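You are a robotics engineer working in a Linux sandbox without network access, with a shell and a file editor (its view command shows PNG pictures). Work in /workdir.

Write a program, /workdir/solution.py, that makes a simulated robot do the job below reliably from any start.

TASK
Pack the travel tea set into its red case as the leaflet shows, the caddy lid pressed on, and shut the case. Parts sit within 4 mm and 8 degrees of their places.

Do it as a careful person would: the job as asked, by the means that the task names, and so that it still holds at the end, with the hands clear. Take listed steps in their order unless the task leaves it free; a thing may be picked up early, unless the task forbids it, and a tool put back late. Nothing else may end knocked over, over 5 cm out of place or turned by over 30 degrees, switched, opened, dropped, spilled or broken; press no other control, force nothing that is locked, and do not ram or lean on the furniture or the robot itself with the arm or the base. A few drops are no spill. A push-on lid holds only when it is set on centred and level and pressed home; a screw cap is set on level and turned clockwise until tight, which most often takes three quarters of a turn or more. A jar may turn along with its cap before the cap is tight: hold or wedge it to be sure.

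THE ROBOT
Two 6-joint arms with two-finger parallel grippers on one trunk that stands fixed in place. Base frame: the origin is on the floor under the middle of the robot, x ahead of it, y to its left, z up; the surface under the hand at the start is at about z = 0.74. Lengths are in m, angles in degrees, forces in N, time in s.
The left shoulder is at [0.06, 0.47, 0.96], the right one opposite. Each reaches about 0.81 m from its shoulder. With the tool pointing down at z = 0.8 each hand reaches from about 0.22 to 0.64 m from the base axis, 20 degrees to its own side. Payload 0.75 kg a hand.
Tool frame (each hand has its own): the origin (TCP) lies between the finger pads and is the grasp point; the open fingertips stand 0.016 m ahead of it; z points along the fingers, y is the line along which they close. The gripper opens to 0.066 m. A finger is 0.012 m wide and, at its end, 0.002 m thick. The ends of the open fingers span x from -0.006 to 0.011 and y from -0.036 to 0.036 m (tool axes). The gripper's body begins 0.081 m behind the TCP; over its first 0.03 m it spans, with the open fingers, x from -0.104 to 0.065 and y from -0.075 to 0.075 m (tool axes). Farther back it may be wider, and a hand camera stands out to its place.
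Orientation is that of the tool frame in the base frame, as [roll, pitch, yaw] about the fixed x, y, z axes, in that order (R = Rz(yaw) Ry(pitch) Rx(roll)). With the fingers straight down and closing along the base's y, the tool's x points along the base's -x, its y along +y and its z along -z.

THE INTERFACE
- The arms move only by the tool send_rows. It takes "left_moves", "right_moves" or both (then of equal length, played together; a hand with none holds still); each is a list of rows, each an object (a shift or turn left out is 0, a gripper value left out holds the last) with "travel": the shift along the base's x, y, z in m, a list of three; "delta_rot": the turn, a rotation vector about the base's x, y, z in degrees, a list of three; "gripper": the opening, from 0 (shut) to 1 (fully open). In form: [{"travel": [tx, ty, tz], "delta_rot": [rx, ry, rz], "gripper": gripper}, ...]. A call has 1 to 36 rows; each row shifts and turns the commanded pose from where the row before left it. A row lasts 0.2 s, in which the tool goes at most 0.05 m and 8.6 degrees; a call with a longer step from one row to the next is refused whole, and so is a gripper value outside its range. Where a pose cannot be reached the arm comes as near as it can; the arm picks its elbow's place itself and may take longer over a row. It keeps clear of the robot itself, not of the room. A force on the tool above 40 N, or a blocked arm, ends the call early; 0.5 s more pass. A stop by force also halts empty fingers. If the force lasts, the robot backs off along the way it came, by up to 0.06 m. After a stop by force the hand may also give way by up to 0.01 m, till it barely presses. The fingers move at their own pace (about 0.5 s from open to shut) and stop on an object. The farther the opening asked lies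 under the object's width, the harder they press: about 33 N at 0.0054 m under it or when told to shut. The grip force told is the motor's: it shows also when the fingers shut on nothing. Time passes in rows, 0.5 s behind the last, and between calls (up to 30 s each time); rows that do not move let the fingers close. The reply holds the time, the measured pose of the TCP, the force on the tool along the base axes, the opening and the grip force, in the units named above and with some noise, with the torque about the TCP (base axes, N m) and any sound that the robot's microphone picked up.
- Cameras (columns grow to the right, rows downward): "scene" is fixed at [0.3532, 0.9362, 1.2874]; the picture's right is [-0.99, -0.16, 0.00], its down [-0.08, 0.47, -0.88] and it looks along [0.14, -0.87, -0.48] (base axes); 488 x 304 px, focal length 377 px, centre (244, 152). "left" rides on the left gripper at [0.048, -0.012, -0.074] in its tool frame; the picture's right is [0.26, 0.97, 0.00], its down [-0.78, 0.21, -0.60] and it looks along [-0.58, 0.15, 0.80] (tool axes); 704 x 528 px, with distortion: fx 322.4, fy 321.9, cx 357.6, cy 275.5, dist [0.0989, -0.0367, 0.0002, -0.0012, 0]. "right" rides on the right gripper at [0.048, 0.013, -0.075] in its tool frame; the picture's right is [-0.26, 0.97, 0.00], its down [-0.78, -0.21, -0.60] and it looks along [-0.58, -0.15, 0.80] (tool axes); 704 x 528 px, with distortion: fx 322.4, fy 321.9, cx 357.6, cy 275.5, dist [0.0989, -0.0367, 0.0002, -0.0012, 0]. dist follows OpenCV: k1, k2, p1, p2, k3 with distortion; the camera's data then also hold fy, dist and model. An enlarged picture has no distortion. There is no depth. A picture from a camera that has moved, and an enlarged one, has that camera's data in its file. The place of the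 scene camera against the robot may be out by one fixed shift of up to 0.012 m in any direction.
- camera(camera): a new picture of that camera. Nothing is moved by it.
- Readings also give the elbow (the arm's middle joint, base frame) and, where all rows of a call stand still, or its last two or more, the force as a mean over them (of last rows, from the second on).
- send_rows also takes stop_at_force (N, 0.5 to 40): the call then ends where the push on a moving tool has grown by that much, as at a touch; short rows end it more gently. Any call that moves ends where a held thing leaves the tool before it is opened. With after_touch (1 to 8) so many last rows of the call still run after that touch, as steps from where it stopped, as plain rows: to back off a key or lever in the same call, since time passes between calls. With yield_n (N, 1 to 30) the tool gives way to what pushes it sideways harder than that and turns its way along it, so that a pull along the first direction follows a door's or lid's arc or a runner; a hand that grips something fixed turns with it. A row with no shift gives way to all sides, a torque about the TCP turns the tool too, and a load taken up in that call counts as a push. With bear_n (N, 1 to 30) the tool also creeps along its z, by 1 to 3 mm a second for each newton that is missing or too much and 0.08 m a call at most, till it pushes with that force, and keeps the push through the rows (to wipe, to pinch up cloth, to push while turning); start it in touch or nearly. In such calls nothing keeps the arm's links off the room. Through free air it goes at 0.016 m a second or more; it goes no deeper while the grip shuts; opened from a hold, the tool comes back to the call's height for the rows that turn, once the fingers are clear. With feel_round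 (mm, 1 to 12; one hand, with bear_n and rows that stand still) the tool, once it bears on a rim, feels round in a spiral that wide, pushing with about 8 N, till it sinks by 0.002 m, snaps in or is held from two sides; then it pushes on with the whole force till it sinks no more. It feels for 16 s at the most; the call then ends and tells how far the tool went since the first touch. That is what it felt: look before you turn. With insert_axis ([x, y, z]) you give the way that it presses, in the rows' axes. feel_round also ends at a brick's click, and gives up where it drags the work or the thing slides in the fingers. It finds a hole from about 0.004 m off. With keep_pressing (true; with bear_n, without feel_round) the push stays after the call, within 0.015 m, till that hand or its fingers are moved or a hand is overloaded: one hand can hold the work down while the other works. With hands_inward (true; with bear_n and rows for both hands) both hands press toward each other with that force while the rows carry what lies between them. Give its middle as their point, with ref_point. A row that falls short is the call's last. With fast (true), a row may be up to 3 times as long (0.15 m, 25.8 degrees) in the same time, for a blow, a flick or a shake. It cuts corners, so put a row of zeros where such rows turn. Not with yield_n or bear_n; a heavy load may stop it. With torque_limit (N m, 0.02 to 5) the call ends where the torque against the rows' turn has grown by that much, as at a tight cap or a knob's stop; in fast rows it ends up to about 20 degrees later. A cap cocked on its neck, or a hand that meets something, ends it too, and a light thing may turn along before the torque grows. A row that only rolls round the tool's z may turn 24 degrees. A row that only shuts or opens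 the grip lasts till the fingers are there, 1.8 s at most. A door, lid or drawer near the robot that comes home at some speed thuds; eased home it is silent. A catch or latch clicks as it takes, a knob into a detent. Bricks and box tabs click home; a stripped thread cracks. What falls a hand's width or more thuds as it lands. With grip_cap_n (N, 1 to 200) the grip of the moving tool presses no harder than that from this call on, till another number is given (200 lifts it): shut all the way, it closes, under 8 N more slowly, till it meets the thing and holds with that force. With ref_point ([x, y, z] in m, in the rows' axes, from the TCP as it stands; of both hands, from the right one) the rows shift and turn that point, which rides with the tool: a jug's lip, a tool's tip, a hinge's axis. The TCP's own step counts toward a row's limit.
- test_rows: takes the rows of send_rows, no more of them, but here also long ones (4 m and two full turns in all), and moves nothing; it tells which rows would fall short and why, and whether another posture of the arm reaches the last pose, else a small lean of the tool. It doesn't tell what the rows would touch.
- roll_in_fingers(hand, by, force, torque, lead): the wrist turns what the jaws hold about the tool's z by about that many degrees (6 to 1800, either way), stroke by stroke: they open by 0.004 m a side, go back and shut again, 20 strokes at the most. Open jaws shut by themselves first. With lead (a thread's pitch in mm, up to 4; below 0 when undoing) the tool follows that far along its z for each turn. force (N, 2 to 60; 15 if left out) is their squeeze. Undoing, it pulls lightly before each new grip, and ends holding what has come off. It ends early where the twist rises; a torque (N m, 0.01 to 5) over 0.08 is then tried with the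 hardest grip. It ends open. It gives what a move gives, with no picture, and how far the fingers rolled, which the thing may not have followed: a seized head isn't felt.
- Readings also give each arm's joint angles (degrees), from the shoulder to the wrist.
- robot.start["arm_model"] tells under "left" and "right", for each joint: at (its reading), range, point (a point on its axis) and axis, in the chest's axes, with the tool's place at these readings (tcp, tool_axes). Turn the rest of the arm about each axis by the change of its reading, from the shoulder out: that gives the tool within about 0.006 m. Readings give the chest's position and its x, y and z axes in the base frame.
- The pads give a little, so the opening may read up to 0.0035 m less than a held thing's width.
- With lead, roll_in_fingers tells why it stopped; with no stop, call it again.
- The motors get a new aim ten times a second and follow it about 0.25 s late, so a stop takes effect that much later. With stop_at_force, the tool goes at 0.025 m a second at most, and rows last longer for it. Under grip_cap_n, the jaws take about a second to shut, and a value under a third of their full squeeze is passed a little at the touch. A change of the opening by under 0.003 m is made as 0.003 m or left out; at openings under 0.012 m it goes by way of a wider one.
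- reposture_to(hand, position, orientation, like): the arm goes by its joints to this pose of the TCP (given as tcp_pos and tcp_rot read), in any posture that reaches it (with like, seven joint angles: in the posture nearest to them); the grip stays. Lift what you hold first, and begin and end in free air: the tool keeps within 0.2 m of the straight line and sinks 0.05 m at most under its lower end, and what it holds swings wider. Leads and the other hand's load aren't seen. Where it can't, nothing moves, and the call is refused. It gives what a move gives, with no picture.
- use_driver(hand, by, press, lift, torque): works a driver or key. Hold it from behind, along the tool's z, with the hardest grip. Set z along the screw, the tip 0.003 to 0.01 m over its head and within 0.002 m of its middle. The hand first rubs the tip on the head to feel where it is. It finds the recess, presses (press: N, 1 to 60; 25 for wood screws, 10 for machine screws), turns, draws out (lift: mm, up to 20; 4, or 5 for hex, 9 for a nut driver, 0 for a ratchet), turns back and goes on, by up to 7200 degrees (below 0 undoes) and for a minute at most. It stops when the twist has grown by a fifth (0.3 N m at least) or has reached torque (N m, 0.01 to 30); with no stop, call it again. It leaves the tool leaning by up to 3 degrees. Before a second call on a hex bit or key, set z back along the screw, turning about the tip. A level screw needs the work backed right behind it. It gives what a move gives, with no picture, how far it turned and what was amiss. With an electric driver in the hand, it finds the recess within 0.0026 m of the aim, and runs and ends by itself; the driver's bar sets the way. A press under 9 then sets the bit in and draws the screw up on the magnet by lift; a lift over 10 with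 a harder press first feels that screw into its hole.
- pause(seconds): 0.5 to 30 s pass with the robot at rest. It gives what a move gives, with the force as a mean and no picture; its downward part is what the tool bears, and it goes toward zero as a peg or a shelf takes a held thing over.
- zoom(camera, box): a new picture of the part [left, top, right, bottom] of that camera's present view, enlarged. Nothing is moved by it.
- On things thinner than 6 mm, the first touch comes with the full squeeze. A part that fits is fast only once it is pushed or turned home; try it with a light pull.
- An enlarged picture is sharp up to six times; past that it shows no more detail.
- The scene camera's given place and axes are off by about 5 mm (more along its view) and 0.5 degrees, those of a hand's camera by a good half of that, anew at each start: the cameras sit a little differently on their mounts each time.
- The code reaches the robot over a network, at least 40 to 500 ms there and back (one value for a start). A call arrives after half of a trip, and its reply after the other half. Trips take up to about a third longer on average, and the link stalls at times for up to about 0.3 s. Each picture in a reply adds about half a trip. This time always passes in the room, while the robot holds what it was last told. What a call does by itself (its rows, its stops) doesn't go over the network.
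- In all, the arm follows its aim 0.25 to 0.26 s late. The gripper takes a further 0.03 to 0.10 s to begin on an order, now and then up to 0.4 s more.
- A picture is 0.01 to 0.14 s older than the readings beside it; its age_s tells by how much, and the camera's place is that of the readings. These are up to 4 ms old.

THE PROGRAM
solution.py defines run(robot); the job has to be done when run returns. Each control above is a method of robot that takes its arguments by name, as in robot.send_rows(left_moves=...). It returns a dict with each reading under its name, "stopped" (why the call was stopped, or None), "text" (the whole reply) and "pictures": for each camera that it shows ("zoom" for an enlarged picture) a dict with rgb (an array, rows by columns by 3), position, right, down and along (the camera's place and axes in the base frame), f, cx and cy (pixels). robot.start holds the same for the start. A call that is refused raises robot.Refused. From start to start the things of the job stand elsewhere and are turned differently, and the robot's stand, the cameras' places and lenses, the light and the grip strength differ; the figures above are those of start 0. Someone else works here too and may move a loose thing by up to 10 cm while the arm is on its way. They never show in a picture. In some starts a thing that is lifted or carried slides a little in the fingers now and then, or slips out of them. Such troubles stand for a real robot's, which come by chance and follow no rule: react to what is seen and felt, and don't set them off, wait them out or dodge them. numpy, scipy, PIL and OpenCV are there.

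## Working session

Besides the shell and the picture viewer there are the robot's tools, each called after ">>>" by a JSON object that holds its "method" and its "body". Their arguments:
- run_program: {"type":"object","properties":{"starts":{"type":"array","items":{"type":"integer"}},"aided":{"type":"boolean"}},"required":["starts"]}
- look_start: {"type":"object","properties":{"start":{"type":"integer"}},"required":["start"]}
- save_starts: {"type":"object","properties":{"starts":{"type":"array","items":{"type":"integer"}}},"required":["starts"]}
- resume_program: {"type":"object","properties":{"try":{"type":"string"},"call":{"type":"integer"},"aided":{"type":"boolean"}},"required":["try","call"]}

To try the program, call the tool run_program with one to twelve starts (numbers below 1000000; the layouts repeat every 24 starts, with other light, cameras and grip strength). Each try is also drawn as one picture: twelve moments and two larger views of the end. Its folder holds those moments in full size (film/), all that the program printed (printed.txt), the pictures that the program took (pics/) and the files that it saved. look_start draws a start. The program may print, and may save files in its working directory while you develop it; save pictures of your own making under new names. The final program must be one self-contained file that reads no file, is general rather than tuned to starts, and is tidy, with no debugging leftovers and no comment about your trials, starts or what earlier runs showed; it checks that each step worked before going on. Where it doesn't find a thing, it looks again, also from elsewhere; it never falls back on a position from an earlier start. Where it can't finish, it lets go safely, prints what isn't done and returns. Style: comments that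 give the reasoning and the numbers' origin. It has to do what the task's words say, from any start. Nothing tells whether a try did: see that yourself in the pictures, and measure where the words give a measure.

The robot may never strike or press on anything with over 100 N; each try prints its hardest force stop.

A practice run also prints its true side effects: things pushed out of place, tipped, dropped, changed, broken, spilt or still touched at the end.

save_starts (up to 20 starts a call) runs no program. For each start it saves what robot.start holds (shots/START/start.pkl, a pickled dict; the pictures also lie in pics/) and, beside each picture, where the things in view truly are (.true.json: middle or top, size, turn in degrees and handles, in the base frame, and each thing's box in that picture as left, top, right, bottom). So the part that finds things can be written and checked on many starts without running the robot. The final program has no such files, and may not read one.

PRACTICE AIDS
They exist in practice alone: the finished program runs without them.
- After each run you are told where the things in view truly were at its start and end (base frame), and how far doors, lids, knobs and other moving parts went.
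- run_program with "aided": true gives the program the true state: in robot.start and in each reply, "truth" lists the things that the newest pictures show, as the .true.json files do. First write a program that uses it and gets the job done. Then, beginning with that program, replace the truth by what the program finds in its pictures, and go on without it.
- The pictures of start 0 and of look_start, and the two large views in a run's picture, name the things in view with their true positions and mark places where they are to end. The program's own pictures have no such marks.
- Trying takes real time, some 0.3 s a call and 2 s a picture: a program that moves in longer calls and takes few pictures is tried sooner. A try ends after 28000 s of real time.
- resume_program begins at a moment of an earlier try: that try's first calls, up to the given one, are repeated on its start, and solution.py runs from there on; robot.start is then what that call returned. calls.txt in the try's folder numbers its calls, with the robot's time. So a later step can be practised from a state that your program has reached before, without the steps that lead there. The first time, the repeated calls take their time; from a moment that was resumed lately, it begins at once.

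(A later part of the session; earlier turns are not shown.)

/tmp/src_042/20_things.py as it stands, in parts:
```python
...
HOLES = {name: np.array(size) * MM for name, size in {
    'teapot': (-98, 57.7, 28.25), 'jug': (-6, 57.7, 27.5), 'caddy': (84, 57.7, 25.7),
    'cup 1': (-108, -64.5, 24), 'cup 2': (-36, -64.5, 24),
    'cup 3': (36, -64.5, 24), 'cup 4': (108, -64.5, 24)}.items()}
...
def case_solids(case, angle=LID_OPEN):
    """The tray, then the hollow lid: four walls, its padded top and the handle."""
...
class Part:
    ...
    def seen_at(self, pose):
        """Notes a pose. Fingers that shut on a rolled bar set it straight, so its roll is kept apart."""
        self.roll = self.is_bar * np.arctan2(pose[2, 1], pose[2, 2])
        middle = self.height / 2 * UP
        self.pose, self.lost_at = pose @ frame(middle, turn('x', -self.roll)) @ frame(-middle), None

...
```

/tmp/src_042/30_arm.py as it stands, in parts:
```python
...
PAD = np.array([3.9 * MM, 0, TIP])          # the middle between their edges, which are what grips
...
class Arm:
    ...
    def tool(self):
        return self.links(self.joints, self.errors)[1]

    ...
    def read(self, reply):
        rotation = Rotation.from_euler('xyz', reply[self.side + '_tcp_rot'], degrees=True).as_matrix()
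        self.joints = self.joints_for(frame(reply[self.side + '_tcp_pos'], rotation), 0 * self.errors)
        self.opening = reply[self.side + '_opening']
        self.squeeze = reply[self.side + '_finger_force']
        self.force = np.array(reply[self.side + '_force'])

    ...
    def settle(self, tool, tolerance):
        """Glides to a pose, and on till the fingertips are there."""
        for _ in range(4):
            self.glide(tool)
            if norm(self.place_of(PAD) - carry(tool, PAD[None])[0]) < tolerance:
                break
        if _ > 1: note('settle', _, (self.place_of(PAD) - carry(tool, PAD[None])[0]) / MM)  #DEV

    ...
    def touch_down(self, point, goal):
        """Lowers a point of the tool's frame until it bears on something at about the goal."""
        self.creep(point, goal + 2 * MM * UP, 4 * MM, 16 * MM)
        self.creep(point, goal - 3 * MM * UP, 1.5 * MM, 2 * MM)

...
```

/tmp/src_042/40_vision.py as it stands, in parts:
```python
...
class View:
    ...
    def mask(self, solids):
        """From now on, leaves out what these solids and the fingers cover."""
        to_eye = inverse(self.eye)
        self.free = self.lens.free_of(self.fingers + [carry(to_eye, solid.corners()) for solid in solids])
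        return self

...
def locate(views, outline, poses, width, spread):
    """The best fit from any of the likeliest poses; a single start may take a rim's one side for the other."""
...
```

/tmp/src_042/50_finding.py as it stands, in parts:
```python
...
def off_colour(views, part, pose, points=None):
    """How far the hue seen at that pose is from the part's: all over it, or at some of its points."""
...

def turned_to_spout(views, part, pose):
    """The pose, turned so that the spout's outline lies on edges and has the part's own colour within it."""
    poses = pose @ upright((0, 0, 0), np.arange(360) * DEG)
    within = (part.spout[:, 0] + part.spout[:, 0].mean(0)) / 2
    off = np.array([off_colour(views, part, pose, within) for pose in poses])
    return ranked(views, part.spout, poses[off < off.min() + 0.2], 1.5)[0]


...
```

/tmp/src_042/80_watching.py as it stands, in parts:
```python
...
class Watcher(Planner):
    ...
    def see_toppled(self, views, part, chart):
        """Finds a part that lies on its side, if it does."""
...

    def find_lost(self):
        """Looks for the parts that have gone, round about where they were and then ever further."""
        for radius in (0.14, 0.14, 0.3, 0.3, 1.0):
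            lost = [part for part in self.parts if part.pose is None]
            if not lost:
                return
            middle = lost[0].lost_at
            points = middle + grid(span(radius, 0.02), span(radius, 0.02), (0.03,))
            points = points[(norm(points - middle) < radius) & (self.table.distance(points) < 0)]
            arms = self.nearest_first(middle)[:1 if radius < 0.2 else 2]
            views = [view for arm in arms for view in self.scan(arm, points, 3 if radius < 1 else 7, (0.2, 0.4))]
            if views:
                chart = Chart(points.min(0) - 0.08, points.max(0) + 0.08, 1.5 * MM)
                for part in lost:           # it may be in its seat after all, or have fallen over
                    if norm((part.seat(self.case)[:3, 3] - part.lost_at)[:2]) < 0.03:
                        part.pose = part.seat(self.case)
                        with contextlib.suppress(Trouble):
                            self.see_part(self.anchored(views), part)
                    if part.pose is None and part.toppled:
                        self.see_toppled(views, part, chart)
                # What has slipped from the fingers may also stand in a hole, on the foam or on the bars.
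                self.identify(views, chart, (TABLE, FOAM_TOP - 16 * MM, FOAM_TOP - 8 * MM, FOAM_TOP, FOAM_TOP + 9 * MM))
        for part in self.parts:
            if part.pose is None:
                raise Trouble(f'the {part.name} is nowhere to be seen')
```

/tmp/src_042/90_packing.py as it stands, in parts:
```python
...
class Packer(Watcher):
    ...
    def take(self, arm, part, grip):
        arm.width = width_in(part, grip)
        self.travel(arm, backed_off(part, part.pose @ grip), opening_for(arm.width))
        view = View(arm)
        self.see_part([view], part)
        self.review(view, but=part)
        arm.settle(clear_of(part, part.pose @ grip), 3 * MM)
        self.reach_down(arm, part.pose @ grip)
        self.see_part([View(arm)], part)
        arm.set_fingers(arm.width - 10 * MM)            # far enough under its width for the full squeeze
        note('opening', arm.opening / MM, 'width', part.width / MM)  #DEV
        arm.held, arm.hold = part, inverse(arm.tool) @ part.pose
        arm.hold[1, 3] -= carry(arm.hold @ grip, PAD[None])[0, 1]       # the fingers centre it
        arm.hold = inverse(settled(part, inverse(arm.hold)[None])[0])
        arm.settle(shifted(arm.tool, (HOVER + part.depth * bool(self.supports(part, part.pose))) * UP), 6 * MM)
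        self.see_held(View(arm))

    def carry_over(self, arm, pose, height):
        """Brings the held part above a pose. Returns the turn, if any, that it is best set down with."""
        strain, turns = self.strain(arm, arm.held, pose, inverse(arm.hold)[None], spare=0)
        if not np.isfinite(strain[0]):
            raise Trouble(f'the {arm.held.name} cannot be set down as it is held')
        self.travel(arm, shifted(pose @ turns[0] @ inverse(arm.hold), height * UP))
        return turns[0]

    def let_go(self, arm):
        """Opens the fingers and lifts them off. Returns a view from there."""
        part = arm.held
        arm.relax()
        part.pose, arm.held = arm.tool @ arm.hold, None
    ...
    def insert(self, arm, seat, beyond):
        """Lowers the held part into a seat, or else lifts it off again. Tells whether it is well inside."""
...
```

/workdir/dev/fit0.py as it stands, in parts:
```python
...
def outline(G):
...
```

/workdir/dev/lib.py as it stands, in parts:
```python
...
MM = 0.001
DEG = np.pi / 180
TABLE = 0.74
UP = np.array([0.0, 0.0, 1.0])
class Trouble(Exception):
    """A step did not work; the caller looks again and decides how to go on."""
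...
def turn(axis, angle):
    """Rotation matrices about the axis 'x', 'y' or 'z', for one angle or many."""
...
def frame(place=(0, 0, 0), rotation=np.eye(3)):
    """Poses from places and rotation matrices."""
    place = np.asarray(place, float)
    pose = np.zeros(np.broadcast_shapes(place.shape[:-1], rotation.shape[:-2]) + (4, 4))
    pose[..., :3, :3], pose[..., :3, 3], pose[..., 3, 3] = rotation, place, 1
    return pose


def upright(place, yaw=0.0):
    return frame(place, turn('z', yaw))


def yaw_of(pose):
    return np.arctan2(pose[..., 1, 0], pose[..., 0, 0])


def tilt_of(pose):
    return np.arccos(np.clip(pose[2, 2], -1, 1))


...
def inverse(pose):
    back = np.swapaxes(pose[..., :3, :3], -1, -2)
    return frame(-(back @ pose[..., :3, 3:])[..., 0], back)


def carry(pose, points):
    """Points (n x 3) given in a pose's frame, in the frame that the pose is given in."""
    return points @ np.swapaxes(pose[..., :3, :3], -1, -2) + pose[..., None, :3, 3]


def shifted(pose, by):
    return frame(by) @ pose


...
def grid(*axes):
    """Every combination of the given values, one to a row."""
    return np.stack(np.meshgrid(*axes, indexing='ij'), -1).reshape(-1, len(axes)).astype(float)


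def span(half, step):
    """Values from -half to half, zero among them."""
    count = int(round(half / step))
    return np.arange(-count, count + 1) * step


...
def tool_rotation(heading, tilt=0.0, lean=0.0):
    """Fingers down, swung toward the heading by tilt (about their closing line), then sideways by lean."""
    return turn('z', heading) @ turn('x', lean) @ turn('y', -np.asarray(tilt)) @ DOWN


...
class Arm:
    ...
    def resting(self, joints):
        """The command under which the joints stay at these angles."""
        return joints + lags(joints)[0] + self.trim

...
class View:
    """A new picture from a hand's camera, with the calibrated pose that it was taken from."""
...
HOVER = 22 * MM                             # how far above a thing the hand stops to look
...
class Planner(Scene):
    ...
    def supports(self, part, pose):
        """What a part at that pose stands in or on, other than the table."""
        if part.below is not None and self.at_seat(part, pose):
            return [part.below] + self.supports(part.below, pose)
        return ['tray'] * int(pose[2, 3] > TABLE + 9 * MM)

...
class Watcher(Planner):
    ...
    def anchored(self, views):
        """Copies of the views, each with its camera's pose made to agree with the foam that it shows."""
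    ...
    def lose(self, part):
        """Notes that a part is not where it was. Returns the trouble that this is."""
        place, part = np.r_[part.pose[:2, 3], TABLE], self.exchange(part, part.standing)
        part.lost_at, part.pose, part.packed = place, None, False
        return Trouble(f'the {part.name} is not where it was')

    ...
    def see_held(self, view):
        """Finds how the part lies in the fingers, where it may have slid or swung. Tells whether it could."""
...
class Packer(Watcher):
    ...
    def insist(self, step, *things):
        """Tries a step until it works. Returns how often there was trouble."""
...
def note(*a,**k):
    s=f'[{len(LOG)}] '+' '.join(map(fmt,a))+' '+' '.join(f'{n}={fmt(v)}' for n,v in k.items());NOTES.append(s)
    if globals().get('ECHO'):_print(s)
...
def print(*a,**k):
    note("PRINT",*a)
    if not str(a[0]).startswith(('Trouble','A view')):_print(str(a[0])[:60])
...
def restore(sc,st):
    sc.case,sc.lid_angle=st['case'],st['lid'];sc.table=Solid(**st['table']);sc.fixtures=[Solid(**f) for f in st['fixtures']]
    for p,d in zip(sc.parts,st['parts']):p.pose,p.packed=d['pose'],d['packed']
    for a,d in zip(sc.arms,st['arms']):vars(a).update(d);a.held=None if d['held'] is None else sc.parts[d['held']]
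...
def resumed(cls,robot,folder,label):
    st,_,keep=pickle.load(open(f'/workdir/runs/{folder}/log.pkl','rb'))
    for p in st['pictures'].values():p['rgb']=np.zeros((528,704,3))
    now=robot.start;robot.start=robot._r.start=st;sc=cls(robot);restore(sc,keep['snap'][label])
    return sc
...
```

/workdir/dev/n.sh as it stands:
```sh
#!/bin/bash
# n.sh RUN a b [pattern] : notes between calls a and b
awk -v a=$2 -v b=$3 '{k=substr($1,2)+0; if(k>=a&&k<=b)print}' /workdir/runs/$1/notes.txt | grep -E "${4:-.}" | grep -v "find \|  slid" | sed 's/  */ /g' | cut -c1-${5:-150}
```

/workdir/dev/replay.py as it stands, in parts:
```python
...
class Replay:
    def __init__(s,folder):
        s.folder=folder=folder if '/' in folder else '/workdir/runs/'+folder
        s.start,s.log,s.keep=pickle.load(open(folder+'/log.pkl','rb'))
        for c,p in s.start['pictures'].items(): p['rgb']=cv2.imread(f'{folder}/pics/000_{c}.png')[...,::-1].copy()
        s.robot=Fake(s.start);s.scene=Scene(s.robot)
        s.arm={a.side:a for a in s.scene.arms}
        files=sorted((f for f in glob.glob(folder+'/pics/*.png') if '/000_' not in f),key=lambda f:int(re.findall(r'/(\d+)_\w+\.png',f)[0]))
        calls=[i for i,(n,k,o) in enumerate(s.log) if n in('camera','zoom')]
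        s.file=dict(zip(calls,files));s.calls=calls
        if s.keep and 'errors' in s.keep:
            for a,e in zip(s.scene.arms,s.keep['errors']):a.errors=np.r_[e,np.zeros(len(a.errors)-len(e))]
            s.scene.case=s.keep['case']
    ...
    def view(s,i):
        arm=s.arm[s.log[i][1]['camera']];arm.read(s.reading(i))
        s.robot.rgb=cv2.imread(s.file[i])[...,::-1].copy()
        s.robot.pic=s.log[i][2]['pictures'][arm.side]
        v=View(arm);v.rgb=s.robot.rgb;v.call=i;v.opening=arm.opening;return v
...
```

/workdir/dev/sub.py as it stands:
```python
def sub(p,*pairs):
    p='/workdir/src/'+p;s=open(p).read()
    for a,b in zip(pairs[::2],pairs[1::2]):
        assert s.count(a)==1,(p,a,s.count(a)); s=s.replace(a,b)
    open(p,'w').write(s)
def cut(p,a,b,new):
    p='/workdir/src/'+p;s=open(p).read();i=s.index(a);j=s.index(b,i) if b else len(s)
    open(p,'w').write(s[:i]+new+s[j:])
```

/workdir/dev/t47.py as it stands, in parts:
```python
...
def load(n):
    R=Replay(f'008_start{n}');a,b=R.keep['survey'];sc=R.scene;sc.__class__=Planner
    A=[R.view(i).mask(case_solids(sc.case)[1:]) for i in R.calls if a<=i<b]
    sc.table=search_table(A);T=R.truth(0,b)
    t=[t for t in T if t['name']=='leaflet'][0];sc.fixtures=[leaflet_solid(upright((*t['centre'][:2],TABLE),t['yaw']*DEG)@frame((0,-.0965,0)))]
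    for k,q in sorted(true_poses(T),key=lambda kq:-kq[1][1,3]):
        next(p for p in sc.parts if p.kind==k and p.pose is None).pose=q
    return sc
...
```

```bash
cd /workdir && python3 - <<'EOF'
import sys; sys.path.insert(0,'dev')
from sub import *
sub('90_packing.py',"""        arm.settle(shifted(arm.tool, (HOVER + part.depth * bool(self.supports(part, part.pose))) * UP), 6 * MM)
        self.see_held(View(arm))
""","""        arm.settle(shifted(arm.tool, (HOVER + part.depth * bool(self.supports(part, part.pose))) * UP), 6 * MM)
        self.check_grip(arm, grip)

    def check_grip(self, arm, grip):
        \"\"\"Looks at a part just lifted, and sets it back if it has slid so far that it would swing or fall.\"\"\"
        part, stood = arm.held, arm.held.pose
        self.see_held(View(arm))
        meant, found = (carry(tool, PAD[None])[0, 2] for tool in (grip, inverse(arm.hold)))
        # A part that holds is seen within 5 mm of its grip; tilted fingertips span about as much in height.
        if found > max(meant + 5 * MM, part.height - 5 * MM):
            arm.touch_down(arm.hold[:3, 3], stood[:3, 3])
            self.let_go(arm)
            part.pose = stood
            raise Trouble(f'the {part.name} has slid to the fingertips')
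""")
EOF
cat > dev/x16.py <<'EOF'
def run(robot):
    sc=resumed(Packer,robot,'043_start115','pack jug')
    jug=sc.parts[5]; arm=sc.arms[1] if sc.arms[1].side=='right' else sc.arms[0]
    r=robot.pause(seconds=0.5)
    for a in sc.arms: a.read(r); a.aim=a.tool.copy() if 0 else a.aim
    note(vars(arm).keys())
EOF
sed -n '/^class Arm/,/def leeway/p' src/30_arm.py | grep -v "#DEV" | head -70; sed -n '/    def send(/,/def settle/p' src/30_arm.py | grep -v "#DEV"; cat dev/build.py | tail -20
```

```text
class Arm:
    """One arm: its calibrated geometry, and moves that allow for the joints' friction."""

    def __init__(self, robot, side):
        self.robot, self.side = robot, side
        self.outward = 1 if side == 'left' else -1
        start = robot.start
        self.shoulder = np.add(start['arm_model'][side]['point'][1], start['chest position'])
        self.errors = np.zeros(len(ERROR_SPREAD))
        self.read(start)
        self.mount = inverse(self.tool) @ camera_pose(start['pictures'][side])
        self.lens = Lens(start['pictures'][side])
        self.white = np.zeros(3)            # the logarithms of the foam's colour in this camera
        self.trim = np.zeros(6)             # what the command's lead was last seen to lack
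        self.aim = self.resting(self.joints)    # the commanded pose, as joint angles
        self.held = None                    # the part in the fingers,
        self.hold = None                    # its pose in the tool's frame,
        self.width = 0.0                    # and its width where it is held
        self.heard = ''                     # the sounds during its moves

    # -- geometry; errors = 0 gives the poses that the robot reads and is commanded in

    def root(self, errors):
        foot = frame(self.shoulder - FOOT_TO_SHOULDER * UP)
        return foot @ small_move(errors[6:12]) @ frame(FOOT_TO_SHOULDER * UP)

    def links(self, joints, errors):
        """Poses of the forearm, at the elbow, and of the tool."""
        q = np.moveaxis(joints + errors[:6], -1, 0)
        upper = turn('z', q[0]) @ turn('y', q[1])
        forearm = self.root(errors) @ frame(UPPER_ARM * upper[..., 0], upper @ turn('y', q[2]))
        wrist = turn('x', q[3]) @ turn('y', q[4]) @ turn('x', q[5]) @ TOOL_IN_WRIST
        return forearm, forearm @ frame([FOREARM, 0, 0] + WRIST_TO_TCP * wrist[..., 2], wrist)

    def joints_for(self, tool, errors=None):
        """Joint angles, elbow up, for tool poses. Out of reach, the elbow comes out straight."""
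        errors = self.errors if errors is None else errors
        tool = inverse(self.root(errors)) @ tool
        x, y, z = np.moveaxis(tool[..., :3, 3] - WRIST_TO_TCP * tool[..., :3, 2], -1, 0)
        far = np.clip(np.sqrt(x * x + y * y + z * z), 0.05, UPPER_ARM + FOREARM - 1e-6)
        waist = np.arctan2(y, x)
        pitch = -np.arctan2(z, np.hypot(x, y)) - np.arccos(
            (UPPER_ARM ** 2 + far ** 2 - FOREARM ** 2) / (2 * UPPER_ARM * far))
        elbow = np.arccos((far ** 2 - UPPER_ARM ** 2 - FOREARM ** 2) / (2 * UPPER_ARM * FOREARM))
        w = turn('y', -pitch - elbow) @ turn('z', -waist) @ tool[..., :3, :3] @ TOOL_IN_WRIST.T
        return np.stack([waist, pitch, elbow, np.arctan2(w[..., 1, 0], -w[..., 2, 0]),
                         np.arccos(np.clip(w[..., 0, 0], -1, 1)),
                         np.arctan2(w[..., 0, 1], w[..., 0, 2])], -1) - errors[:6]

    def leeway(self, tools):
    def send(self, aims, opening=None, pace=1.0, **options):
        """Commands the joint angles in turn."""
        poses = self.links(np.array([self.aim, *aims]), 0 * self.errors)[1]
        rows = []
        for before, after in zip(poses, poses[1:]):
            travel = after[:3, 3] - before[:3, 3]
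            swing = Rotation.from_matrix(after[:3, :3] @ before[:3, :3].T).as_rotvec(degrees=True)
            count = int(max(norm(travel) / 0.049, norm(swing) / 8.5) / pace) + 1   # a row's limits
            rows += [{'travel': (travel / count).tolist(), 'delta_rot': (swing / count).tolist()}
                     for _ in range(count)]
        if opening is not None:
            rows[0]['gripper'] = float(np.clip(opening / FULL_OPEN, 0, 1))
        for first in range(0, len(rows), 36):
            try:
                reply = self.robot.send_rows(**{self.side + '_moves': rows[first:first + 36]}, **options)
            except self.robot.Refused as refusal:
                raise Trouble(f'the {self.side} arm refused a move: {refusal}') from None
            self.read(reply)
            self.heard += ''.join(line for line in reply['text'].splitlines() if line.startswith('heard'))
            if reply['stopped'] or 'out of reach' in reply['text']:
                # A stop makes the measured pose the command, and the arm has sagged some way since.
                self.trim = np.zeros(6)
                self.aim = self.joints + (0.5 if reply['stopped'] else 1) * lags(self.joints)[0]
                raise Trouble(f'the {self.side} arm: {reply["stopped"] or "fell short"}')
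        self.aim = np.array(aims[-1])

    def drive(self, path, opening=None, pace=1.0, free=True, **options):
        """Takes the joints through a list of angles; free says that the move ends out of touch.

        Each joint is commanded ahead by its friction's lag. That lead is taken back at the end,
        or the joint would creep on for seconds.
        """
        last, way, aims = self.joints, np.zeros(6), []
        for joints in path:
            moves = np.abs(joints - last) > 0.02 * DEG
            way, last = np.where(moves, np.sign(joints - last), way), np.where(moves, joints, last)
            aims.append(self.resting(joints) + way * lags(joints)[1])
        self.send(aims + [aims[-1], aims[-1], self.resting(path[-1])], opening, pace, **options)
        if free:
            self.trim = np.clip(self.trim + np.clip(path[-1] - self.joints, -DEG, DEG), -MOST_TRIM, MOST_TRIM)

    def reckon(self):
        """Rows are relative, so the commanded pose is only reckoned. A trim that lasts shows the error in that."""
        self.aim, self.trim = self.aim - 0.3 * self.trim, 0.7 * self.trim

    def follow(self, tools, opening=None, pace=1.0, free=True, **options):
        self.drive(self.joints_for(np.reshape(tools, (-1, 4, 4))), opening, pace, free, **options)

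    def glide(self, tool, step=8 * MM, free=True, **options):
        """Moves in a straight line, by one step in 0.2 s."""
        self.follow(straight(self.tool, tool, step), free=free, **options)

    def place_of(self, point):
        return carry(self.tool, np.array([point]))[0]

    def settle(self, tool, tolerance):
#!/usr/bin/env python3
# build.py [final | experiment-file]
import glob,sys
src=''.join(open(f).read() for f in sorted(glob.glob('/workdir/src/[0-9]*.py')))
if sys.argv[1:]==['final']:
    src=''.join(l for l in src.splitlines(True) if '#DEV' not in l).rstrip()+'\n'
else:
    src+=open('/workdir/dev/devhead.py').read()
    open('/workdir/dev/lib.py','w').write(src)
    if sys.argv[1:]:src+=open(sys.argv[1]).read()
    src+='\n_run=run\ndef run(robot): dev_run(_run,robot)\n'
open('/workdir/solution.py','w').write(src);compile(src,'solution.py','exec');print(len(src.splitlines()),'lines')
```

```bash
cd /workdir && cat > dev/x16.py <<'EOF'
def run(robot):
    sc=resumed(Packer,robot,'043_start115','pack jug')
    jug=sc.parts[5]; arm=[a for a in sc.arms if a.side=='right'][0]
    r=robot.pause(seconds=0.5)
    for a in sc.arms: a.read(r); a.trim=np.zeros(6); a.aim=a.resting(a.joints)
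    sc.busy=arm
    if 0.05<arm.opening<0.058:
        grip=frame((0,0,50*MM),tool_rotation(np.array([52.5*DEG]),np.array([25*DEG]),np.array([0.]))[0])@frame(-PAD)
        arm.held,arm.hold,arm.width=jug,inverse(grip),jug.width
        p=arm.tool@arm.hold; jug.pose=upright((*p[:2,3],TABLE),yaw_of(p))
        try: sc.check_grip(arm,grip)
        except Trouble as t: print('Trouble:',t); jug.failed.append((arm,grip))
    else:
        jug.pose=arm.tool; sc.lose(jug)
    sc.unsure=True
    sc.insist(sc.pack,jug); sc.insist(sc.inspect); print('jug packed' if jug.packed else 'jug not packed')
EOF
python3 dev/build.py dev/x16.py
```

```text
2673 lines
```

>>> {"method": "resume_program", "body": {"try": "042_start115", "call": 417, "aided": true}}

```text
start 115: the program ran to its end; ended at 824 s after 64 calls; force stops 0; side effects: none; picture: runs/044_start115/film.png
truly, at the start (base frame, m): tea case middle [0.46, -0.11, 0.756], turned -90.0 degrees; clay teapot middle [0.541, -0.466, 0.769], turned -40.0 degrees; infuser basket middle [0.557, 0.33, 0.762], turned -136.0 degrees; teapot lid middle [0.745, -0.326, 0.752], turned 65.0 degrees; porcelain jug middle [0.392, 0.206, 0.774], turned 117.0 degrees; brass strainer middle [0.621, -0.574, 0.752], turned -24.0 degrees; small tea caddy middle [0.426, 0.119, 0.77], turned -168.0 degrees; caddy stopper middle [0.375, 0.349, 0.75], turned -157.0 degrees; small tea cup middle [0.506, 0.112, 0.758], turned 46.0 degrees; small tea cup middle [0.494, 0.205, 0.758], turned -69.0 degrees; small tea cup middle [0.491, -0.366, 0.758], turned -97.0 degrees; small tea cup middle [0.32, -0.337, 0.758], turned 35.0 degrees; bamboo tongs middle [0.608, 0.17, 0.748], turned -86.0 degrees; bamboo scoop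 middle [0.327, -0.507, 0.748], turned -139.0 degrees; caddy lid middle [0.441, -0.474, 0.756], turned -94.0 degrees; tea case lid middle [0.653, -0.11, 0.874], turned to 102.0 degrees (shut 0.0, open 102.0)
truly, at the end (base frame, m): tea case middle [0.457, -0.113, 0.756], turned -90.0 degrees; clay teapot middle [0.507, -0.015, 0.783], turned -90.0 degrees; infuser basket middle [0.514, -0.014, 0.798], turned 148.0 degrees; teapot lid middle [0.513, -0.014, 0.826], turned 126.0 degrees; porcelain jug middle [0.509, -0.107, 0.787], turned -90.0 degrees; brass strainer middle [0.621, -0.574, 0.752], turned -24.0 degrees; small tea caddy middle [0.426, 0.119, 0.77], turned -168.0 degrees; caddy stopper middle [0.375, 0.349, 0.75], turned -157.0 degrees; small tea cup middle [0.506, 0.112, 0.758], turned 46.0 degrees; small tea cup middle [0.494, 0.205, 0.758], turned -69.0 degrees; small tea cup middle [0.491, -0.366, 0.758], turned -97.0 degrees; small tea cup middle [0.32, -0.337, 0.758], turned 35.0 degrees; bamboo tongs middle [0.454, -0.054, 0.771], turned -90.0 degrees; bamboo scoop middle [0.456, -0.203, 0.771], turned -90.0 degrees; caddy lid middle [0.441, -0.474, 0.756], turned -94.0 degrees; tea case lid middle [0.65, -0.111, 0.874], turned to 102.0 degrees (shut 0.0, open 102.0)
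truly, parts that move: tea case lid turns from 0 (shut) to 102 (open) degrees: 102 at the start, 102 to 102 on the way, 102 at the end
jug packed
```

>>> {"method": "resume_program", "body": {"try": "042_start115", "call": 434, "aided": true}}

```text
start 115: the program ran to its end; ended at 1429 s after 188 calls; force stops 0; side effects: none; picture: runs/045_start115/film.png
truly, at the start (base frame, m): tea case middle [0.46, -0.11, 0.756], turned -90.0 degrees; clay teapot middle [0.541, -0.466, 0.769], turned -40.0 degrees; infuser basket middle [0.557, 0.33, 0.762], turned -136.0 degrees; teapot lid middle [0.745, -0.326, 0.752], turned 65.0 degrees; porcelain jug middle [0.392, 0.206, 0.774], turned 117.0 degrees; brass strainer middle [0.621, -0.574, 0.752], turned -24.0 degrees; small tea caddy middle [0.426, 0.119, 0.77], turned -168.0 degrees; caddy stopper middle [0.375, 0.349, 0.75], turned -157.0 degrees; small tea cup middle [0.506, 0.112, 0.758], turned 46.0 degrees; small tea cup middle [0.494, 0.205, 0.758], turned -69.0 degrees; small tea cup middle [0.491, -0.366, 0.758], turned -97.0 degrees; small tea cup middle [0.32, -0.337, 0.758], turned 35.0 degrees; bamboo tongs middle [0.608, 0.17, 0.748], turned -86.0 degrees; bamboo scoop middle [0.327, -0.507, 0.748], turned -139.0 degrees; caddy lid middle [0.441, -0.474, 0.756], turned -94.0 degrees; tea case lid middle [0.653, -0.11, 0.874], turned to 102.0 degrees (shut 0.0, open 102.0)
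truly, at the end (base frame, m): tea case middle [0.456, -0.113, 0.756], turned -90.0 degrees; clay teapot middle [0.507, -0.015, 0.783], turned -90.0 degrees; infuser basket middle [0.513, -0.014, 0.798], turned 147.0 degrees; teapot lid middle [0.513, -0.014, 0.826], turned 126.0 degrees; porcelain jug middle [0.508, -0.106, 0.787], turned -90.0 degrees; brass strainer middle [0.621, -0.574, 0.752], turned -24.0 degrees; small tea caddy middle [0.426, 0.119, 0.77], turned -168.0 degrees; caddy stopper middle [0.375, 0.349, 0.75], turned -157.0 degrees; small tea cup middle [0.506, 0.112, 0.758], turned 46.0 degrees; small tea cup middle [0.494, 0.205, 0.758], turned -69.0 degrees; small tea cup middle [0.491, -0.366, 0.758], turned -97.0 degrees; small tea cup middle [0.32, -0.337, 0.758], turned 35.0 degrees; bamboo tongs middle [0.453, -0.056, 0.771], turned -90.0 degrees; bamboo scoop middle [0.455, -0.203, 0.771], turned -90.0 degrees; caddy lid middle [0.441, -0.474, 0.756], turned -94.0 degrees; tea case lid middle [0.65, -0.111, 0.874], turned to 102.0 degrees (shut 0.0, open 102.0)
truly, parts that move: tea case lid turns from 0 (shut) to 102 (open) degrees: 102 at the start, 102 to 102 on the way, 102 at the end
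jug packed
```

```bash
cd /workdir && bash dev/n.sh 044_start115 0 70 "plan|held|Trouble|see jug" 130; echo; grep -E "plan|held|Trouble|see jug|taken|hue|toppled" runs/045_start115/notes.txt | sed 's/  */ /g' | cut -c1-120 | head -70
```

```text
[2] see held 155/167 [6.8,-0.5,14.9,1.,0.6,1.6] 
[10] PRINT Trouble: the jug has slid to the fingertips 
[14] plan jug right cost=1.03 direct=1.03 grip=[75.,35.,0.] via=None
[16] see jug 157/177 [-0.7,0.2,-0.5,-0.,-0.,-1.9] 
[28] see jug 119/169 [-0.2,-0.8,0.,-0.1,0.,-2.6] 
[31] see held 115/155 [-0.7,-0.5,0.5,-1.1,-0.3,-1.3] 
[33] see held 143/157 [0.,-0.,-0.1,-0.4,0.,-0.7] 
[58] see jug 373/438 [0.6,-1.,0.1,-0.,0.,-0.6] 
[64] see jug 419/472 [0.4,-1.,0.,-0.,0.,-0.6] 

[11] toppled jug 181 0.37 [516.7,-134.84,768.7] -163.93 
[11] taken jug 0.16 
[11] plan jug right cost=0.08 direct=0.08 grip=[112.5,10.,0.] via=None
[13] see jug 12/19 [-4.3,1.4,-0.1,-0.,-0.,-0.] 
[13] hue 1.00 
[13] PRINT Trouble: the jug is not where it was 
[23] see jug 139/502 [2.6,1.5,0.,0.,0.,-0.9] 
[23] hue 0.03 
[23] toppled jug 153 0.43 [524.48,-146.93,769.33] 57.09 
[23] taken jug 0.19 
[23] plan jug right cost=0.21 direct=0.21 grip=[105.,20.,0.] via=None
[25] see jug 17/37 [-5.7,4.2,-0.1,0.,0.,0.] 
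[35] see jug 15/55 [-4.4,6.2,-0.6,-0.,-0.,0.] 
[35] hue 0.02 
[35] PRINT Trouble: the jug is not where it was 
[45] see jug 123/479 [2.6,3.1,-0.,0.,-0.,1.5] 
[45] hue 0.03 
[45] toppled jug 159 0.31 [517.56,-105.03,768.81] -83.40 
[51] see jug 120/490 [-0.9,-0.5,0.,-0.,0.,0.7] 
[51] hue 0.03 
[51] toppled jug 119 0.35 [499.23,-207.28,771.7] 0.41 
[64] see jug 165/694 [-3.8,-2.8,-0.,0.,-0.,3.5] 
[64] hue 0.03 
[64] toppled jug 250 0.27 [470.93,-91.26,771.31] 175.72 
[77] see jug 152/608 [-5.3,-2.7,-0.,0.,0.,-0.7] 
[77] hue 0.02 
[77] toppled jug 209 0.36 [237.63,-153.14,740.68] -179.99 
[77] taken jug 0.15 
[77] plan jug right cost=2.44 direct=2.44 grip=[142.5,-0.,0.] via=None
[79] see jug 39/160 [-10.3,2.5,0.,0.,-0.,35.5] 
[79] hue 0.04 
[79] PRINT Trouble: the jug is not where it was 
[89] see jug 125/455 [0.9,0.3,0.,0.,-0.,1.7] 
[89] hue 0.03 
[89] toppled jug 152 0.33 [517.18,-131.94,768.63] -171.83 
[95] see jug 130/475 [4.3,-1.4,0.,0.,0.,1.2] 
[95] hue 0.03 
[95] toppled jug 175 0.34 [512.54,-107.98,771.07] -90.79 
[95] taken jug 0.19 
[95] plan jug right cost=0.63 direct=0.63 grip=[135.,10.,0.] via=None
[97] see jug 13/26 [-7.4,0.1,-0.1,-0.,0.,-0.] 
[97] hue 0.47 
[97] PRINT Trouble: the jug is not where it was 
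[107] see jug 122/500 [0.7,-1.1,-0.,0.,0.,2.] 
[107] hue 0.03 
[107] toppled jug 158 0.33 [513.85,-107.43,769.58] -82.16 
[113] see jug 136/454 [2.,-4.9,-0.,-0.,0.,-1.3] 
[113] hue 0.02 
[113] toppled jug 170 0.39 [489.49,-210.64,769.17] -179.59 
[126] see jug 151/615 [-0.4,-5.2,0.,0.,-0.,1.2] 
[126] hue 0.03 
[126] toppled jug 222 0.31 [473.88,-89.9,769.09] 173.50 
[139] see jug 162/647 [-0.9,-0.5,-0.,0.,-0.,5.5] 
[139] hue 0.03 
[139] toppled jug 154 0.37 [525.34,-114.63,769.69] -0.30 
[139] taken jug 0.24 
[139] plan jug right cost=1.01 direct=1.01 grip=[-127.5,-10.,0.] via=None
[141] see jug 33/144 [-12.9,-3.3,0.,-0.,0.,-42.6] 
[141] see jug 112/128 [-12.,-6.6,18.8,-21.9,45.8,-26.9] 
[150] see jug 25/144 [-7.5,-9.2,-0.,0.,-0.,-41.9] 
[150] see jug 116/119 [-11.9,-4.1,18.1,-19.7,46.,-28.6] 
[153] see held 107/110 [0.3,-1.,0.6,3.9,0.2,1.] 
[155] see held 99/110 [0.,-0.,-0.,0.2,0.,0.] 
[182] see jug 363/420 [-0.2,-0.9,0.1,-0.,-0.,-0.1] 
[188] see jug 347/440 [-0.3,-0.9,0.1,-0.,-0.,-0.1] 
```

```bash
cd /workdir && grep -n -A4 "^HOLES" src/20_things.py; sed -n '/^def ranked/,/^def search_case/p' src/40_vision.py | head -30; python3 - <<'EOF'
import sys; sys.path.insert(0,'dev')
from sub import *
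sub('50_finding.py','''def turned_to_spout(views, part, pose):''','''def search_lodged(views, part, hole, radius):
    """Fits a round part with the edge of its foot on the floor of a hole, and its side leaning on the rim."""
    ways = grid(np.arange(0, 360, 8) * DEG, np.arange(15, 61, 5) * DEG, np.arange(-9, 1, 3) * MM, span(3, 3) * MM)
    heading, tilt, inward, aside = ways.T
    edge_at = np.c_[radius - 16 * MM * np.tan(tilt) + inward, aside, np.full(len(ways), -16 * MM)]     # its depth
    poses = upright((0, 0, 0), heading) @ frame(edge_at, turn('y', tilt)) @ frame((2 * MM - part.shape[0, 0], 0, 0))
    return locate(views, part.outline[part.outline[:, 0, 2] > 16 * MM], hole @ poses, 3, [2 * MM] * 3 + [3 * DEG] * 3)


def turned_to_spout(views, part, pose):''')
EOF
python3 dev/build.py >/dev/null; cat > dev/t104.py <<'EOF'
import sys,time; sys.path.insert(0,'/workdir/dev')
from replay import *
from builtins import print
R=Replay('045_start115'); 
st=pickle.load(open('/workdir/runs/043_start115/log.pkl','rb'))[0]
sc=R.scene; sc.__class__=Packer
print(R.calls)
groups=[];
for c in R.calls:
    if groups and c-groups[-1][-1]<=2: groups[-1].append(c)
    else: groups.append([c])
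for end in (11,23,45,51,89,95,107,113):
    cs=[c for c in R.calls if c<=end][-3:]
    restore(sc,R.keep['snap'][cs[-1]])
    views=[R.view(c) for c in cs]
    views=sc.anchored([v.mask(case_solids(sc.case,sc.lid_angle)[1:]) for v in views])
    for name in ('jug','caddy','cup 1'):
      part=[p for p in sc.parts if p.name==name][0]; o=[]; t=time.time()
      for h,(x,y,r) in HOLES.items():
        f=search_lodged(views,part,sc.case@frame((x,y,0)),r)
        o.append((f.hits*f.share,h,f.hits,round(f.share,2),round(tilt_of(f.pose)/DEG),round(off_colour(views,part,f.pose),2)))
      print(end,name,[x[1:] for x in sorted(o)[::-1][:2 if name=='jug' else 1]],round(time.time()-t,1))
EOF
python3 dev/t104.py 2>&1 | tail -26 | sed 's/np\.[a-z0-9]*//g; s/[()]//g'
```

```text
15:HOLES = {name: np.array(size) * MM for name, size in {
16-    'teapot': (-98, 57.7, 28.25), 'jug': (-6, 57.7, 27.5), 'caddy': (84, 57.7, 25.7),
17-    'cup 1': (-108, -64.5, 24), 'cup 2': (-36, -64.5, 24),
18-    'cup 3': (36, -64.5, 24), 'cup 4': (108, -64.5, 24)}.items()}
19-SLOTS = {name: np.array(size) * MM for name, size in {
def ranked(views, outline, poses, width):
    """Many poses, first those in which the outline lies on the most edges, give or take width pixels."""
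    total, count = np.zeros(len(poses)), np.zeros(len(poses))
    for view in views:
        for first in range(0, len(poses), 1500):
            some = slice(first, first + 1500)
            pixels, normals, seen = view.trace(outline, poses[some])
            steps = strength(view.change(pixels[..., None, :], normals[..., None, :], width), False)[..., 0]
            total[some] += np.sum(seen * steps / (steps + 0.15), 1)
            count[some] += seen.sum(1)
    return poses[np.argsort(-total / (count + 0.3 * len(outline)))]


def locate(views, outline, poses, width, spread):
    """The best fit from any of the likeliest poses; a single start may take a rim's one side for the other."""
    fits, guesses = [], ranked(views, outline[::2], poses, width)[:200]
    while len(guesses) and len(fits) < 3 + 9 // len(views) and not (fits and fits[-1].share > 0.8):
        fits.append(Fit(views, outline, guesses[0], spread, (width + 1.5, 2.5, 2)))
        points = carry(guesses, outline[::8, 0])
        guesses = guesses[norm(points - points[0]).max(1) > 1.6 * MM]       # closer ones would end the same
    return max(fits, key=lambda fit: fit.hits)


class Chart:
    """A level patch of the room, onto which pictures are drawn as seen from straight above."""

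    def __init__(self, low, high, cell):
        self.cell = cell
        xs, ys = (np.arange(low[k], high[k], cell) for k in (0, 1))
        self.places = grid(xs, ys).reshape(len(xs), len(ys), 2)
[ WARN:0@0.349] global loadsave.cpp:275 findDecoder imread_'/workdir/runs/045_start115/pics/000_scene.png': can't open/read file: check file path/integrity
Traceback most recent call last:
  File "/workdir/dev/t104.py", line 4, in <module>
    R=Replay'045_start115';
  File "/workdir/dev/replay.py", line 13, in __init__
    for c,p in s.start['pictures'].items: p['rgb']=cv2.imreadf'{folder}/pics/000_{c}.png'[...,::-1].copy
                                                     ~~~~~~~~~~~~~~~~~~~~~~~~~~~~~~~~~~~~~~~~^^^^^^^^^^
TypeError: 'NoneType' object is not subscriptable
```

```bash
cd /workdir && ls runs/045_start115/pics/*.png | sed 's/.*\///' | sort -n | head -5 | tr '\n' ' '; ls runs/045_start115/pics/*.png | wc -l; python3 - <<'EOF'
s=open('/workdir/dev/replay.py').read()
s=s.replace("p['rgb']=cv2.imread(f'{folder}/pics/000_{c}.png')[...,::-1].copy()","p['rgb']=cv2.imread(f'{folder}/pics/000_{c}.png')[...,::-1].copy() if glob.glob(f'{folder}/pics/000_{c}.png') else np.zeros((528,704,3),np.uint8)")
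s=s.replace("s.file=dict(zip(calls,files))","s.file=dict(zip(calls[::-1],files[::-1]))")
open('/workdir/dev/replay.py','w').write(s)
EOF
python3 dev/t104.py 2>&1 | tail -26 | sed 's/np\.[a-z0-9]*//g; s/[()]//g' | cut -c1-200
```

```text
481_right.png 486_right.png 488_right.png 490_right.png 492_right.png 69
[4, 6, 8, 10, 12, 16, 18, 20, 22, 24, 34, 38, 40, 42, 44, 46, 48, 50, 52, 54, 56, 59, 61, 63, 65, 67, 69, 72, 74, 76, 78, 82, 84, 86, 88, 90, 92, 94, 96, 100, 102, 104, 106, 108, 110, 112, 114, 116, 1
11 jug ['jug', 273, 0.68, 50, 0.02, 'teapot', 80, 0.51, 55, 0.43] 2.5
11 caddy ['jug', 186, 0.38, 62, 0.23] 3.0
11 cup 1 ['jug', 122, 0.42, 42, 0.22] 1.4
23 jug ['jug', 270, 0.67, 50, 0.02, 'teapot', 105, 0.47, 63, 0.46] 2.5
23 caddy ['teapot', 135, 0.45, 59, 0.24] 3.1
23 cup 1 ['jug', 132, 0.46, 34, 0.21] 1.3
45 jug ['jug', 297, 0.72, 50, 0.02, 'teapot', 123, 0.54, 57, 0.46] 2.5
45 caddy ['teapot', 142, 0.53, 56, 0.24] 3.1
45 cup 1 ['jug', 115, 0.4, 40, 0.22] 1.4
51 jug ['jug', 289, 0.75, 50, 0.03, 'teapot', 78, 0.56, 62, 0.37] 2.6
51 caddy ['teapot', 99, 0.46, 56, 0.24] 3.1
51 cup 1 ['cup 2', 98, 0.41, 56, 0.27] 1.4
89 jug ['jug', 311, 0.76, 50, 0.03, 'teapot', 72, 0.44, 62, 0.49] 2.6
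89 caddy ['teapot', 89, 0.44, 58, 0.24] 3.1
89 cup 1 ['jug', 95, 0.33, 60, 0.21] 1.4
95 jug ['jug', 316, 0.76, 50, 0.03, 'teapot', 107, 0.48, 57, 0.43] 2.5
95 caddy ['teapot', 138, 0.51, 57, 0.24] 3.1
95 cup 1 ['jug', 108, 0.38, 50, 0.21] 1.3
107 jug ['jug', 292, 0.71, 50, 0.02, 'teapot', 90, 0.5, 55, 0.1] 2.6
107 caddy ['jug', 178, 0.37, 61, 0.22] 3.0
107 cup 1 ['jug', 106, 0.37, 40, 0.21] 1.4
113 jug ['jug', 288, 0.69, 50, 0.02, 'teapot', 90, 0.5, 65, 0.44] 2.5
113 caddy ['jug', 167, 0.34, 63, 0.23] 3.1
113 cup 1 ['caddy', 109, 0.38, 49, 0.27] 1.3
```

```bash
cd /workdir && python3 - <<'EOF'
import sys; sys.path.insert(0,'dev')
from sub import *
cut('50_finding.py','def search_lodged','def turned_to_spout','''def search_lodged(views, part, hole, radius):
    """Fits a round part with the edge of its foot on the floor of a hole, and its side leaning on the rim."""
    ways = grid(np.arange(0, 360, 8) * DEG, np.arange(15, 61, 5) * DEG, np.arange(-9, 1, 3) * MM, span(3, 3) * MM)
    heading, tilt, along, aside = ways.T
    footing = np.c_[radius - HOLE_DEPTH * np.tan(tilt) + along, aside, np.full(len(ways), -HOLE_DEPTH)]
    foot_radius = part.shape[0, 0] - 2 * MM             # the parts taper toward the foot
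    poses = hole @ upright((0, 0, 0), heading) @ frame(footing, turn('y', tilt)) @ frame((-foot_radius, 0, 0))
    return locate(views, part.outline[part.outline[:, 0, 2] > HOLE_DEPTH], poses, 3, [2 * MM] * 3 + [3 * DEG] * 3)


''')
sub('20_things.py',"SLOTS = {","HOLE_DEPTH = 16 * MM\nSLOTS = {")
sub('80_watching.py','''    def find_lost(self):''','''    def see_lodged(self, views, part):
        """Finds a part that has fallen into an empty hole and leans on its rim, if it does."""
        taken = [other.stack for other in self.parts if other.packed]
        fits = [search_lodged(views, part, self.case @ frame((x, y, 0)), radius)
                for name, (x, y, radius) in HOLES.items() if name not in taken]
        # The foam's edges and the packed parts can bear out about half of the outline, but have other hues.
        fits = [fit for fit in fits if fit.hits > 100 and fit.share > 0.6 and tilt_of(fit.pose) > 12 * DEG
                and off_colour(views, part, fit.pose) < 0.15]
        if fits:
            pose = max(fits, key=lambda fit: fit.hits).pose
            part.seen_at(pose if part.spout is None else turned_to_spout(views, part, pose))
            note('lodged', part.name, tilt_of(pose) / DEG)  #DEV

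    def find_lost(self):''',
'''                        self.see_toppled(views, part, chart)
''','''                        self.see_toppled(views, part, chart)
                    if part.pose is None and part.toppled and part in self.parts:
                        self.see_lodged(self.anchored(views), part)
''')
EOF
sed -n 8,22p src/20_things.py; python3 dev/build.py dev/x16.py; cat > dev/t105.py <<'EOF'
import sys,time; sys.path.insert(0,'/workdir/dev')
from replay import *
from builtins import print
import glob
n=0
for f in sorted(glob.glob('/workdir/runs/03[3-8]_*/notes.txt')):
    ends=sorted({(int(m.group(1)),m.group(2)) for m in re.finditer(r'\[(\d+)\] (?:toppled|taken) (teapot|basket|jug|caddy|caddy lid|cup)(?: \d)? [\d.]+ ',open(f).read())})
    first=min([e for e,_ in ends],default=0); ends=[e for e in ends if e[0]>first+30]
    if not ends: continue
    try: R=Replay(f.split('/')[-2])
    except Exception as e: continue
    sc=R.scene; sc.__class__=Packer
    for end,name in ends[:4]:
        cs=[c for c in R.calls if c<=end][-3:]
        restore(sc,R.keep['snap'][cs[-1]])
        parts=[p for p in sc.parts if p.kind==name and p.pose is None]
        if not parts: continue
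        views=sc.anchored([R.view(c).mask(case_solids(sc.case,sc.lid_angle)[1:]) for c in cs])
        t=time.time(); sc.see_lodged(views,parts[0])
        print(f.split('/')[-2],end,name,None if parts[0].pose is None else (parts[0].pose[:3,3],tilt_of(parts[0].pose)/DEG),round(time.time()-t,1))
EOF
python3 dev/t105.py 2>&1 | tail -40 | cut -c1-150
```

```text
CASE_HALF = np.array([158, 113]) * MM
HINGE = np.array([0, 114, 2]) * MM
LID_DEPTH = 82 * MM
LID_OPEN = 102 * DEG
HANDLE = np.array([0, -253, 27]) * MM       # the middle of its bar, from the hinge, lid shut

# Round holes as x, y, radius; slots as x, y, half length, half width.
HOLES = {name: np.array(size) * MM for name, size in {
    'teapot': (-98, 57.7, 28.25), 'jug': (-6, 57.7, 27.5), 'caddy': (84, 57.7, 25.7),
    'cup 1': (-108, -64.5, 24), 'cup 2': (-36, -64.5, 24),
    'cup 3': (36, -64.5, 24), 'cup 4': (108, -64.5, 24)}.items()}
HOLE_DEPTH = 16 * MM
SLOTS = {name: np.array(size) * MM for name, size in {
    'tongs': (-58, -4.4, 71.1, 9.05), 'scoop': (90, -4.4, 43.6, 15.05)}.items()}

2699 lines
033_start48 460 basket None 1.7
033_start53 285 teapot None 1.3
033_start54 465 jug None 2.1
033_start54 471 jug None 2.2
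033_start54 483 jug None 2.1
033_start54 497 jug None 2.1
033_start56 458 jug None 2.2
035_start54 730 caddy None 2.3
035_start54 776 caddy None 2.3
035_start54 789 caddy None 2.3
035_start54 841 caddy None 2.3
036_start78 635 cup None 0.6
037_start65 139 caddy None 3.1
037_start65 145 caddy None 3.0
037_start65 158 caddy None 3.1
037_start65 172 caddy None 3.0
037_start68 685 cup None 0.2
037_start71 354 jug None 2.4
037_start71 378 jug None 2.3
037_start71 452 jug None 2.4
037_start71 676 caddy lid None 1.2
```

>>> {"method": "resume_program", "body": {"try": "042_start115", "call": 434}}

```text
start 115: the program ran to its end; ended at 889 s after 57 calls; force stops 0; side effects: none; picture: runs/046_start115/film.png
truly, at the start (base frame, m): tea case middle [0.46, -0.11, 0.756], turned -90.0 degrees; clay teapot middle [0.541, -0.466, 0.769], turned -40.0 degrees; infuser basket middle [0.557, 0.33, 0.762], turned -136.0 degrees; teapot lid middle [0.745, -0.326, 0.752], turned 65.0 degrees; porcelain jug middle [0.392, 0.206, 0.774], turned 117.0 degrees; brass strainer middle [0.621, -0.574, 0.752], turned -24.0 degrees; small tea caddy middle [0.426, 0.119, 0.77], turned -168.0 degrees; caddy stopper middle [0.375, 0.349, 0.75], turned -157.0 degrees; small tea cup middle [0.506, 0.112, 0.758], turned 46.0 degrees; small tea cup middle [0.494, 0.205, 0.758], turned -69.0 degrees; small tea cup middle [0.491, -0.366, 0.758], turned -97.0 degrees; small tea cup middle [0.32, -0.337, 0.758], turned 35.0 degrees; bamboo tongs middle [0.608, 0.17, 0.748], turned -86.0 degrees; bamboo scoop middle [0.327, -0.507, 0.748], turned -139.0 degrees; caddy lid middle [0.441, -0.474, 0.756], turned -94.0 degrees; tea case lid middle [0.653, -0.11,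 0.874], turned to 102.0 degrees (shut 0.0, open 102.0)
truly, at the end (base frame, m): tea case middle [0.457, -0.113, 0.756], turned -90.0 degrees; clay teapot middle [0.507, -0.015, 0.783], turned -90.0 degrees; infuser basket middle [0.514, -0.014, 0.798], turned 148.0 degrees; teapot lid middle [0.513, -0.014, 0.826], turned 126.0 degrees; porcelain jug middle [0.511, -0.106, 0.787], turned -89.0 degrees; brass strainer middle [0.621, -0.574, 0.752], turned -24.0 degrees; small tea caddy middle [0.426, 0.119, 0.77], turned -168.0 degrees; caddy stopper middle [0.375, 0.349, 0.75], turned -157.0 degrees; small tea cup middle [0.506, 0.112, 0.758], turned 46.0 degrees; small tea cup middle [0.494, 0.205, 0.758], turned -69.0 degrees; small tea cup middle [0.491, -0.366, 0.758], turned -97.0 degrees; small tea cup middle [0.32, -0.337, 0.758], turned 35.0 degrees; bamboo tongs middle [0.454, -0.056, 0.771], turned -90.0 degrees; bamboo scoop middle [0.456, -0.203, 0.771], turned -90.0 degrees; caddy lid middle [0.441, -0.474, 0.756], turned -94.0 degrees; tea case lid middle [0.65, -0.111, 0.874], turned to 102.0 degrees (shut 0.0, open 102.0)
truly, parts that move: tea case lid turns from 0 (shut) to 102 (open) degrees: 102 at the start, 102 to 102 on the way, 102 at the end
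jug packed
```

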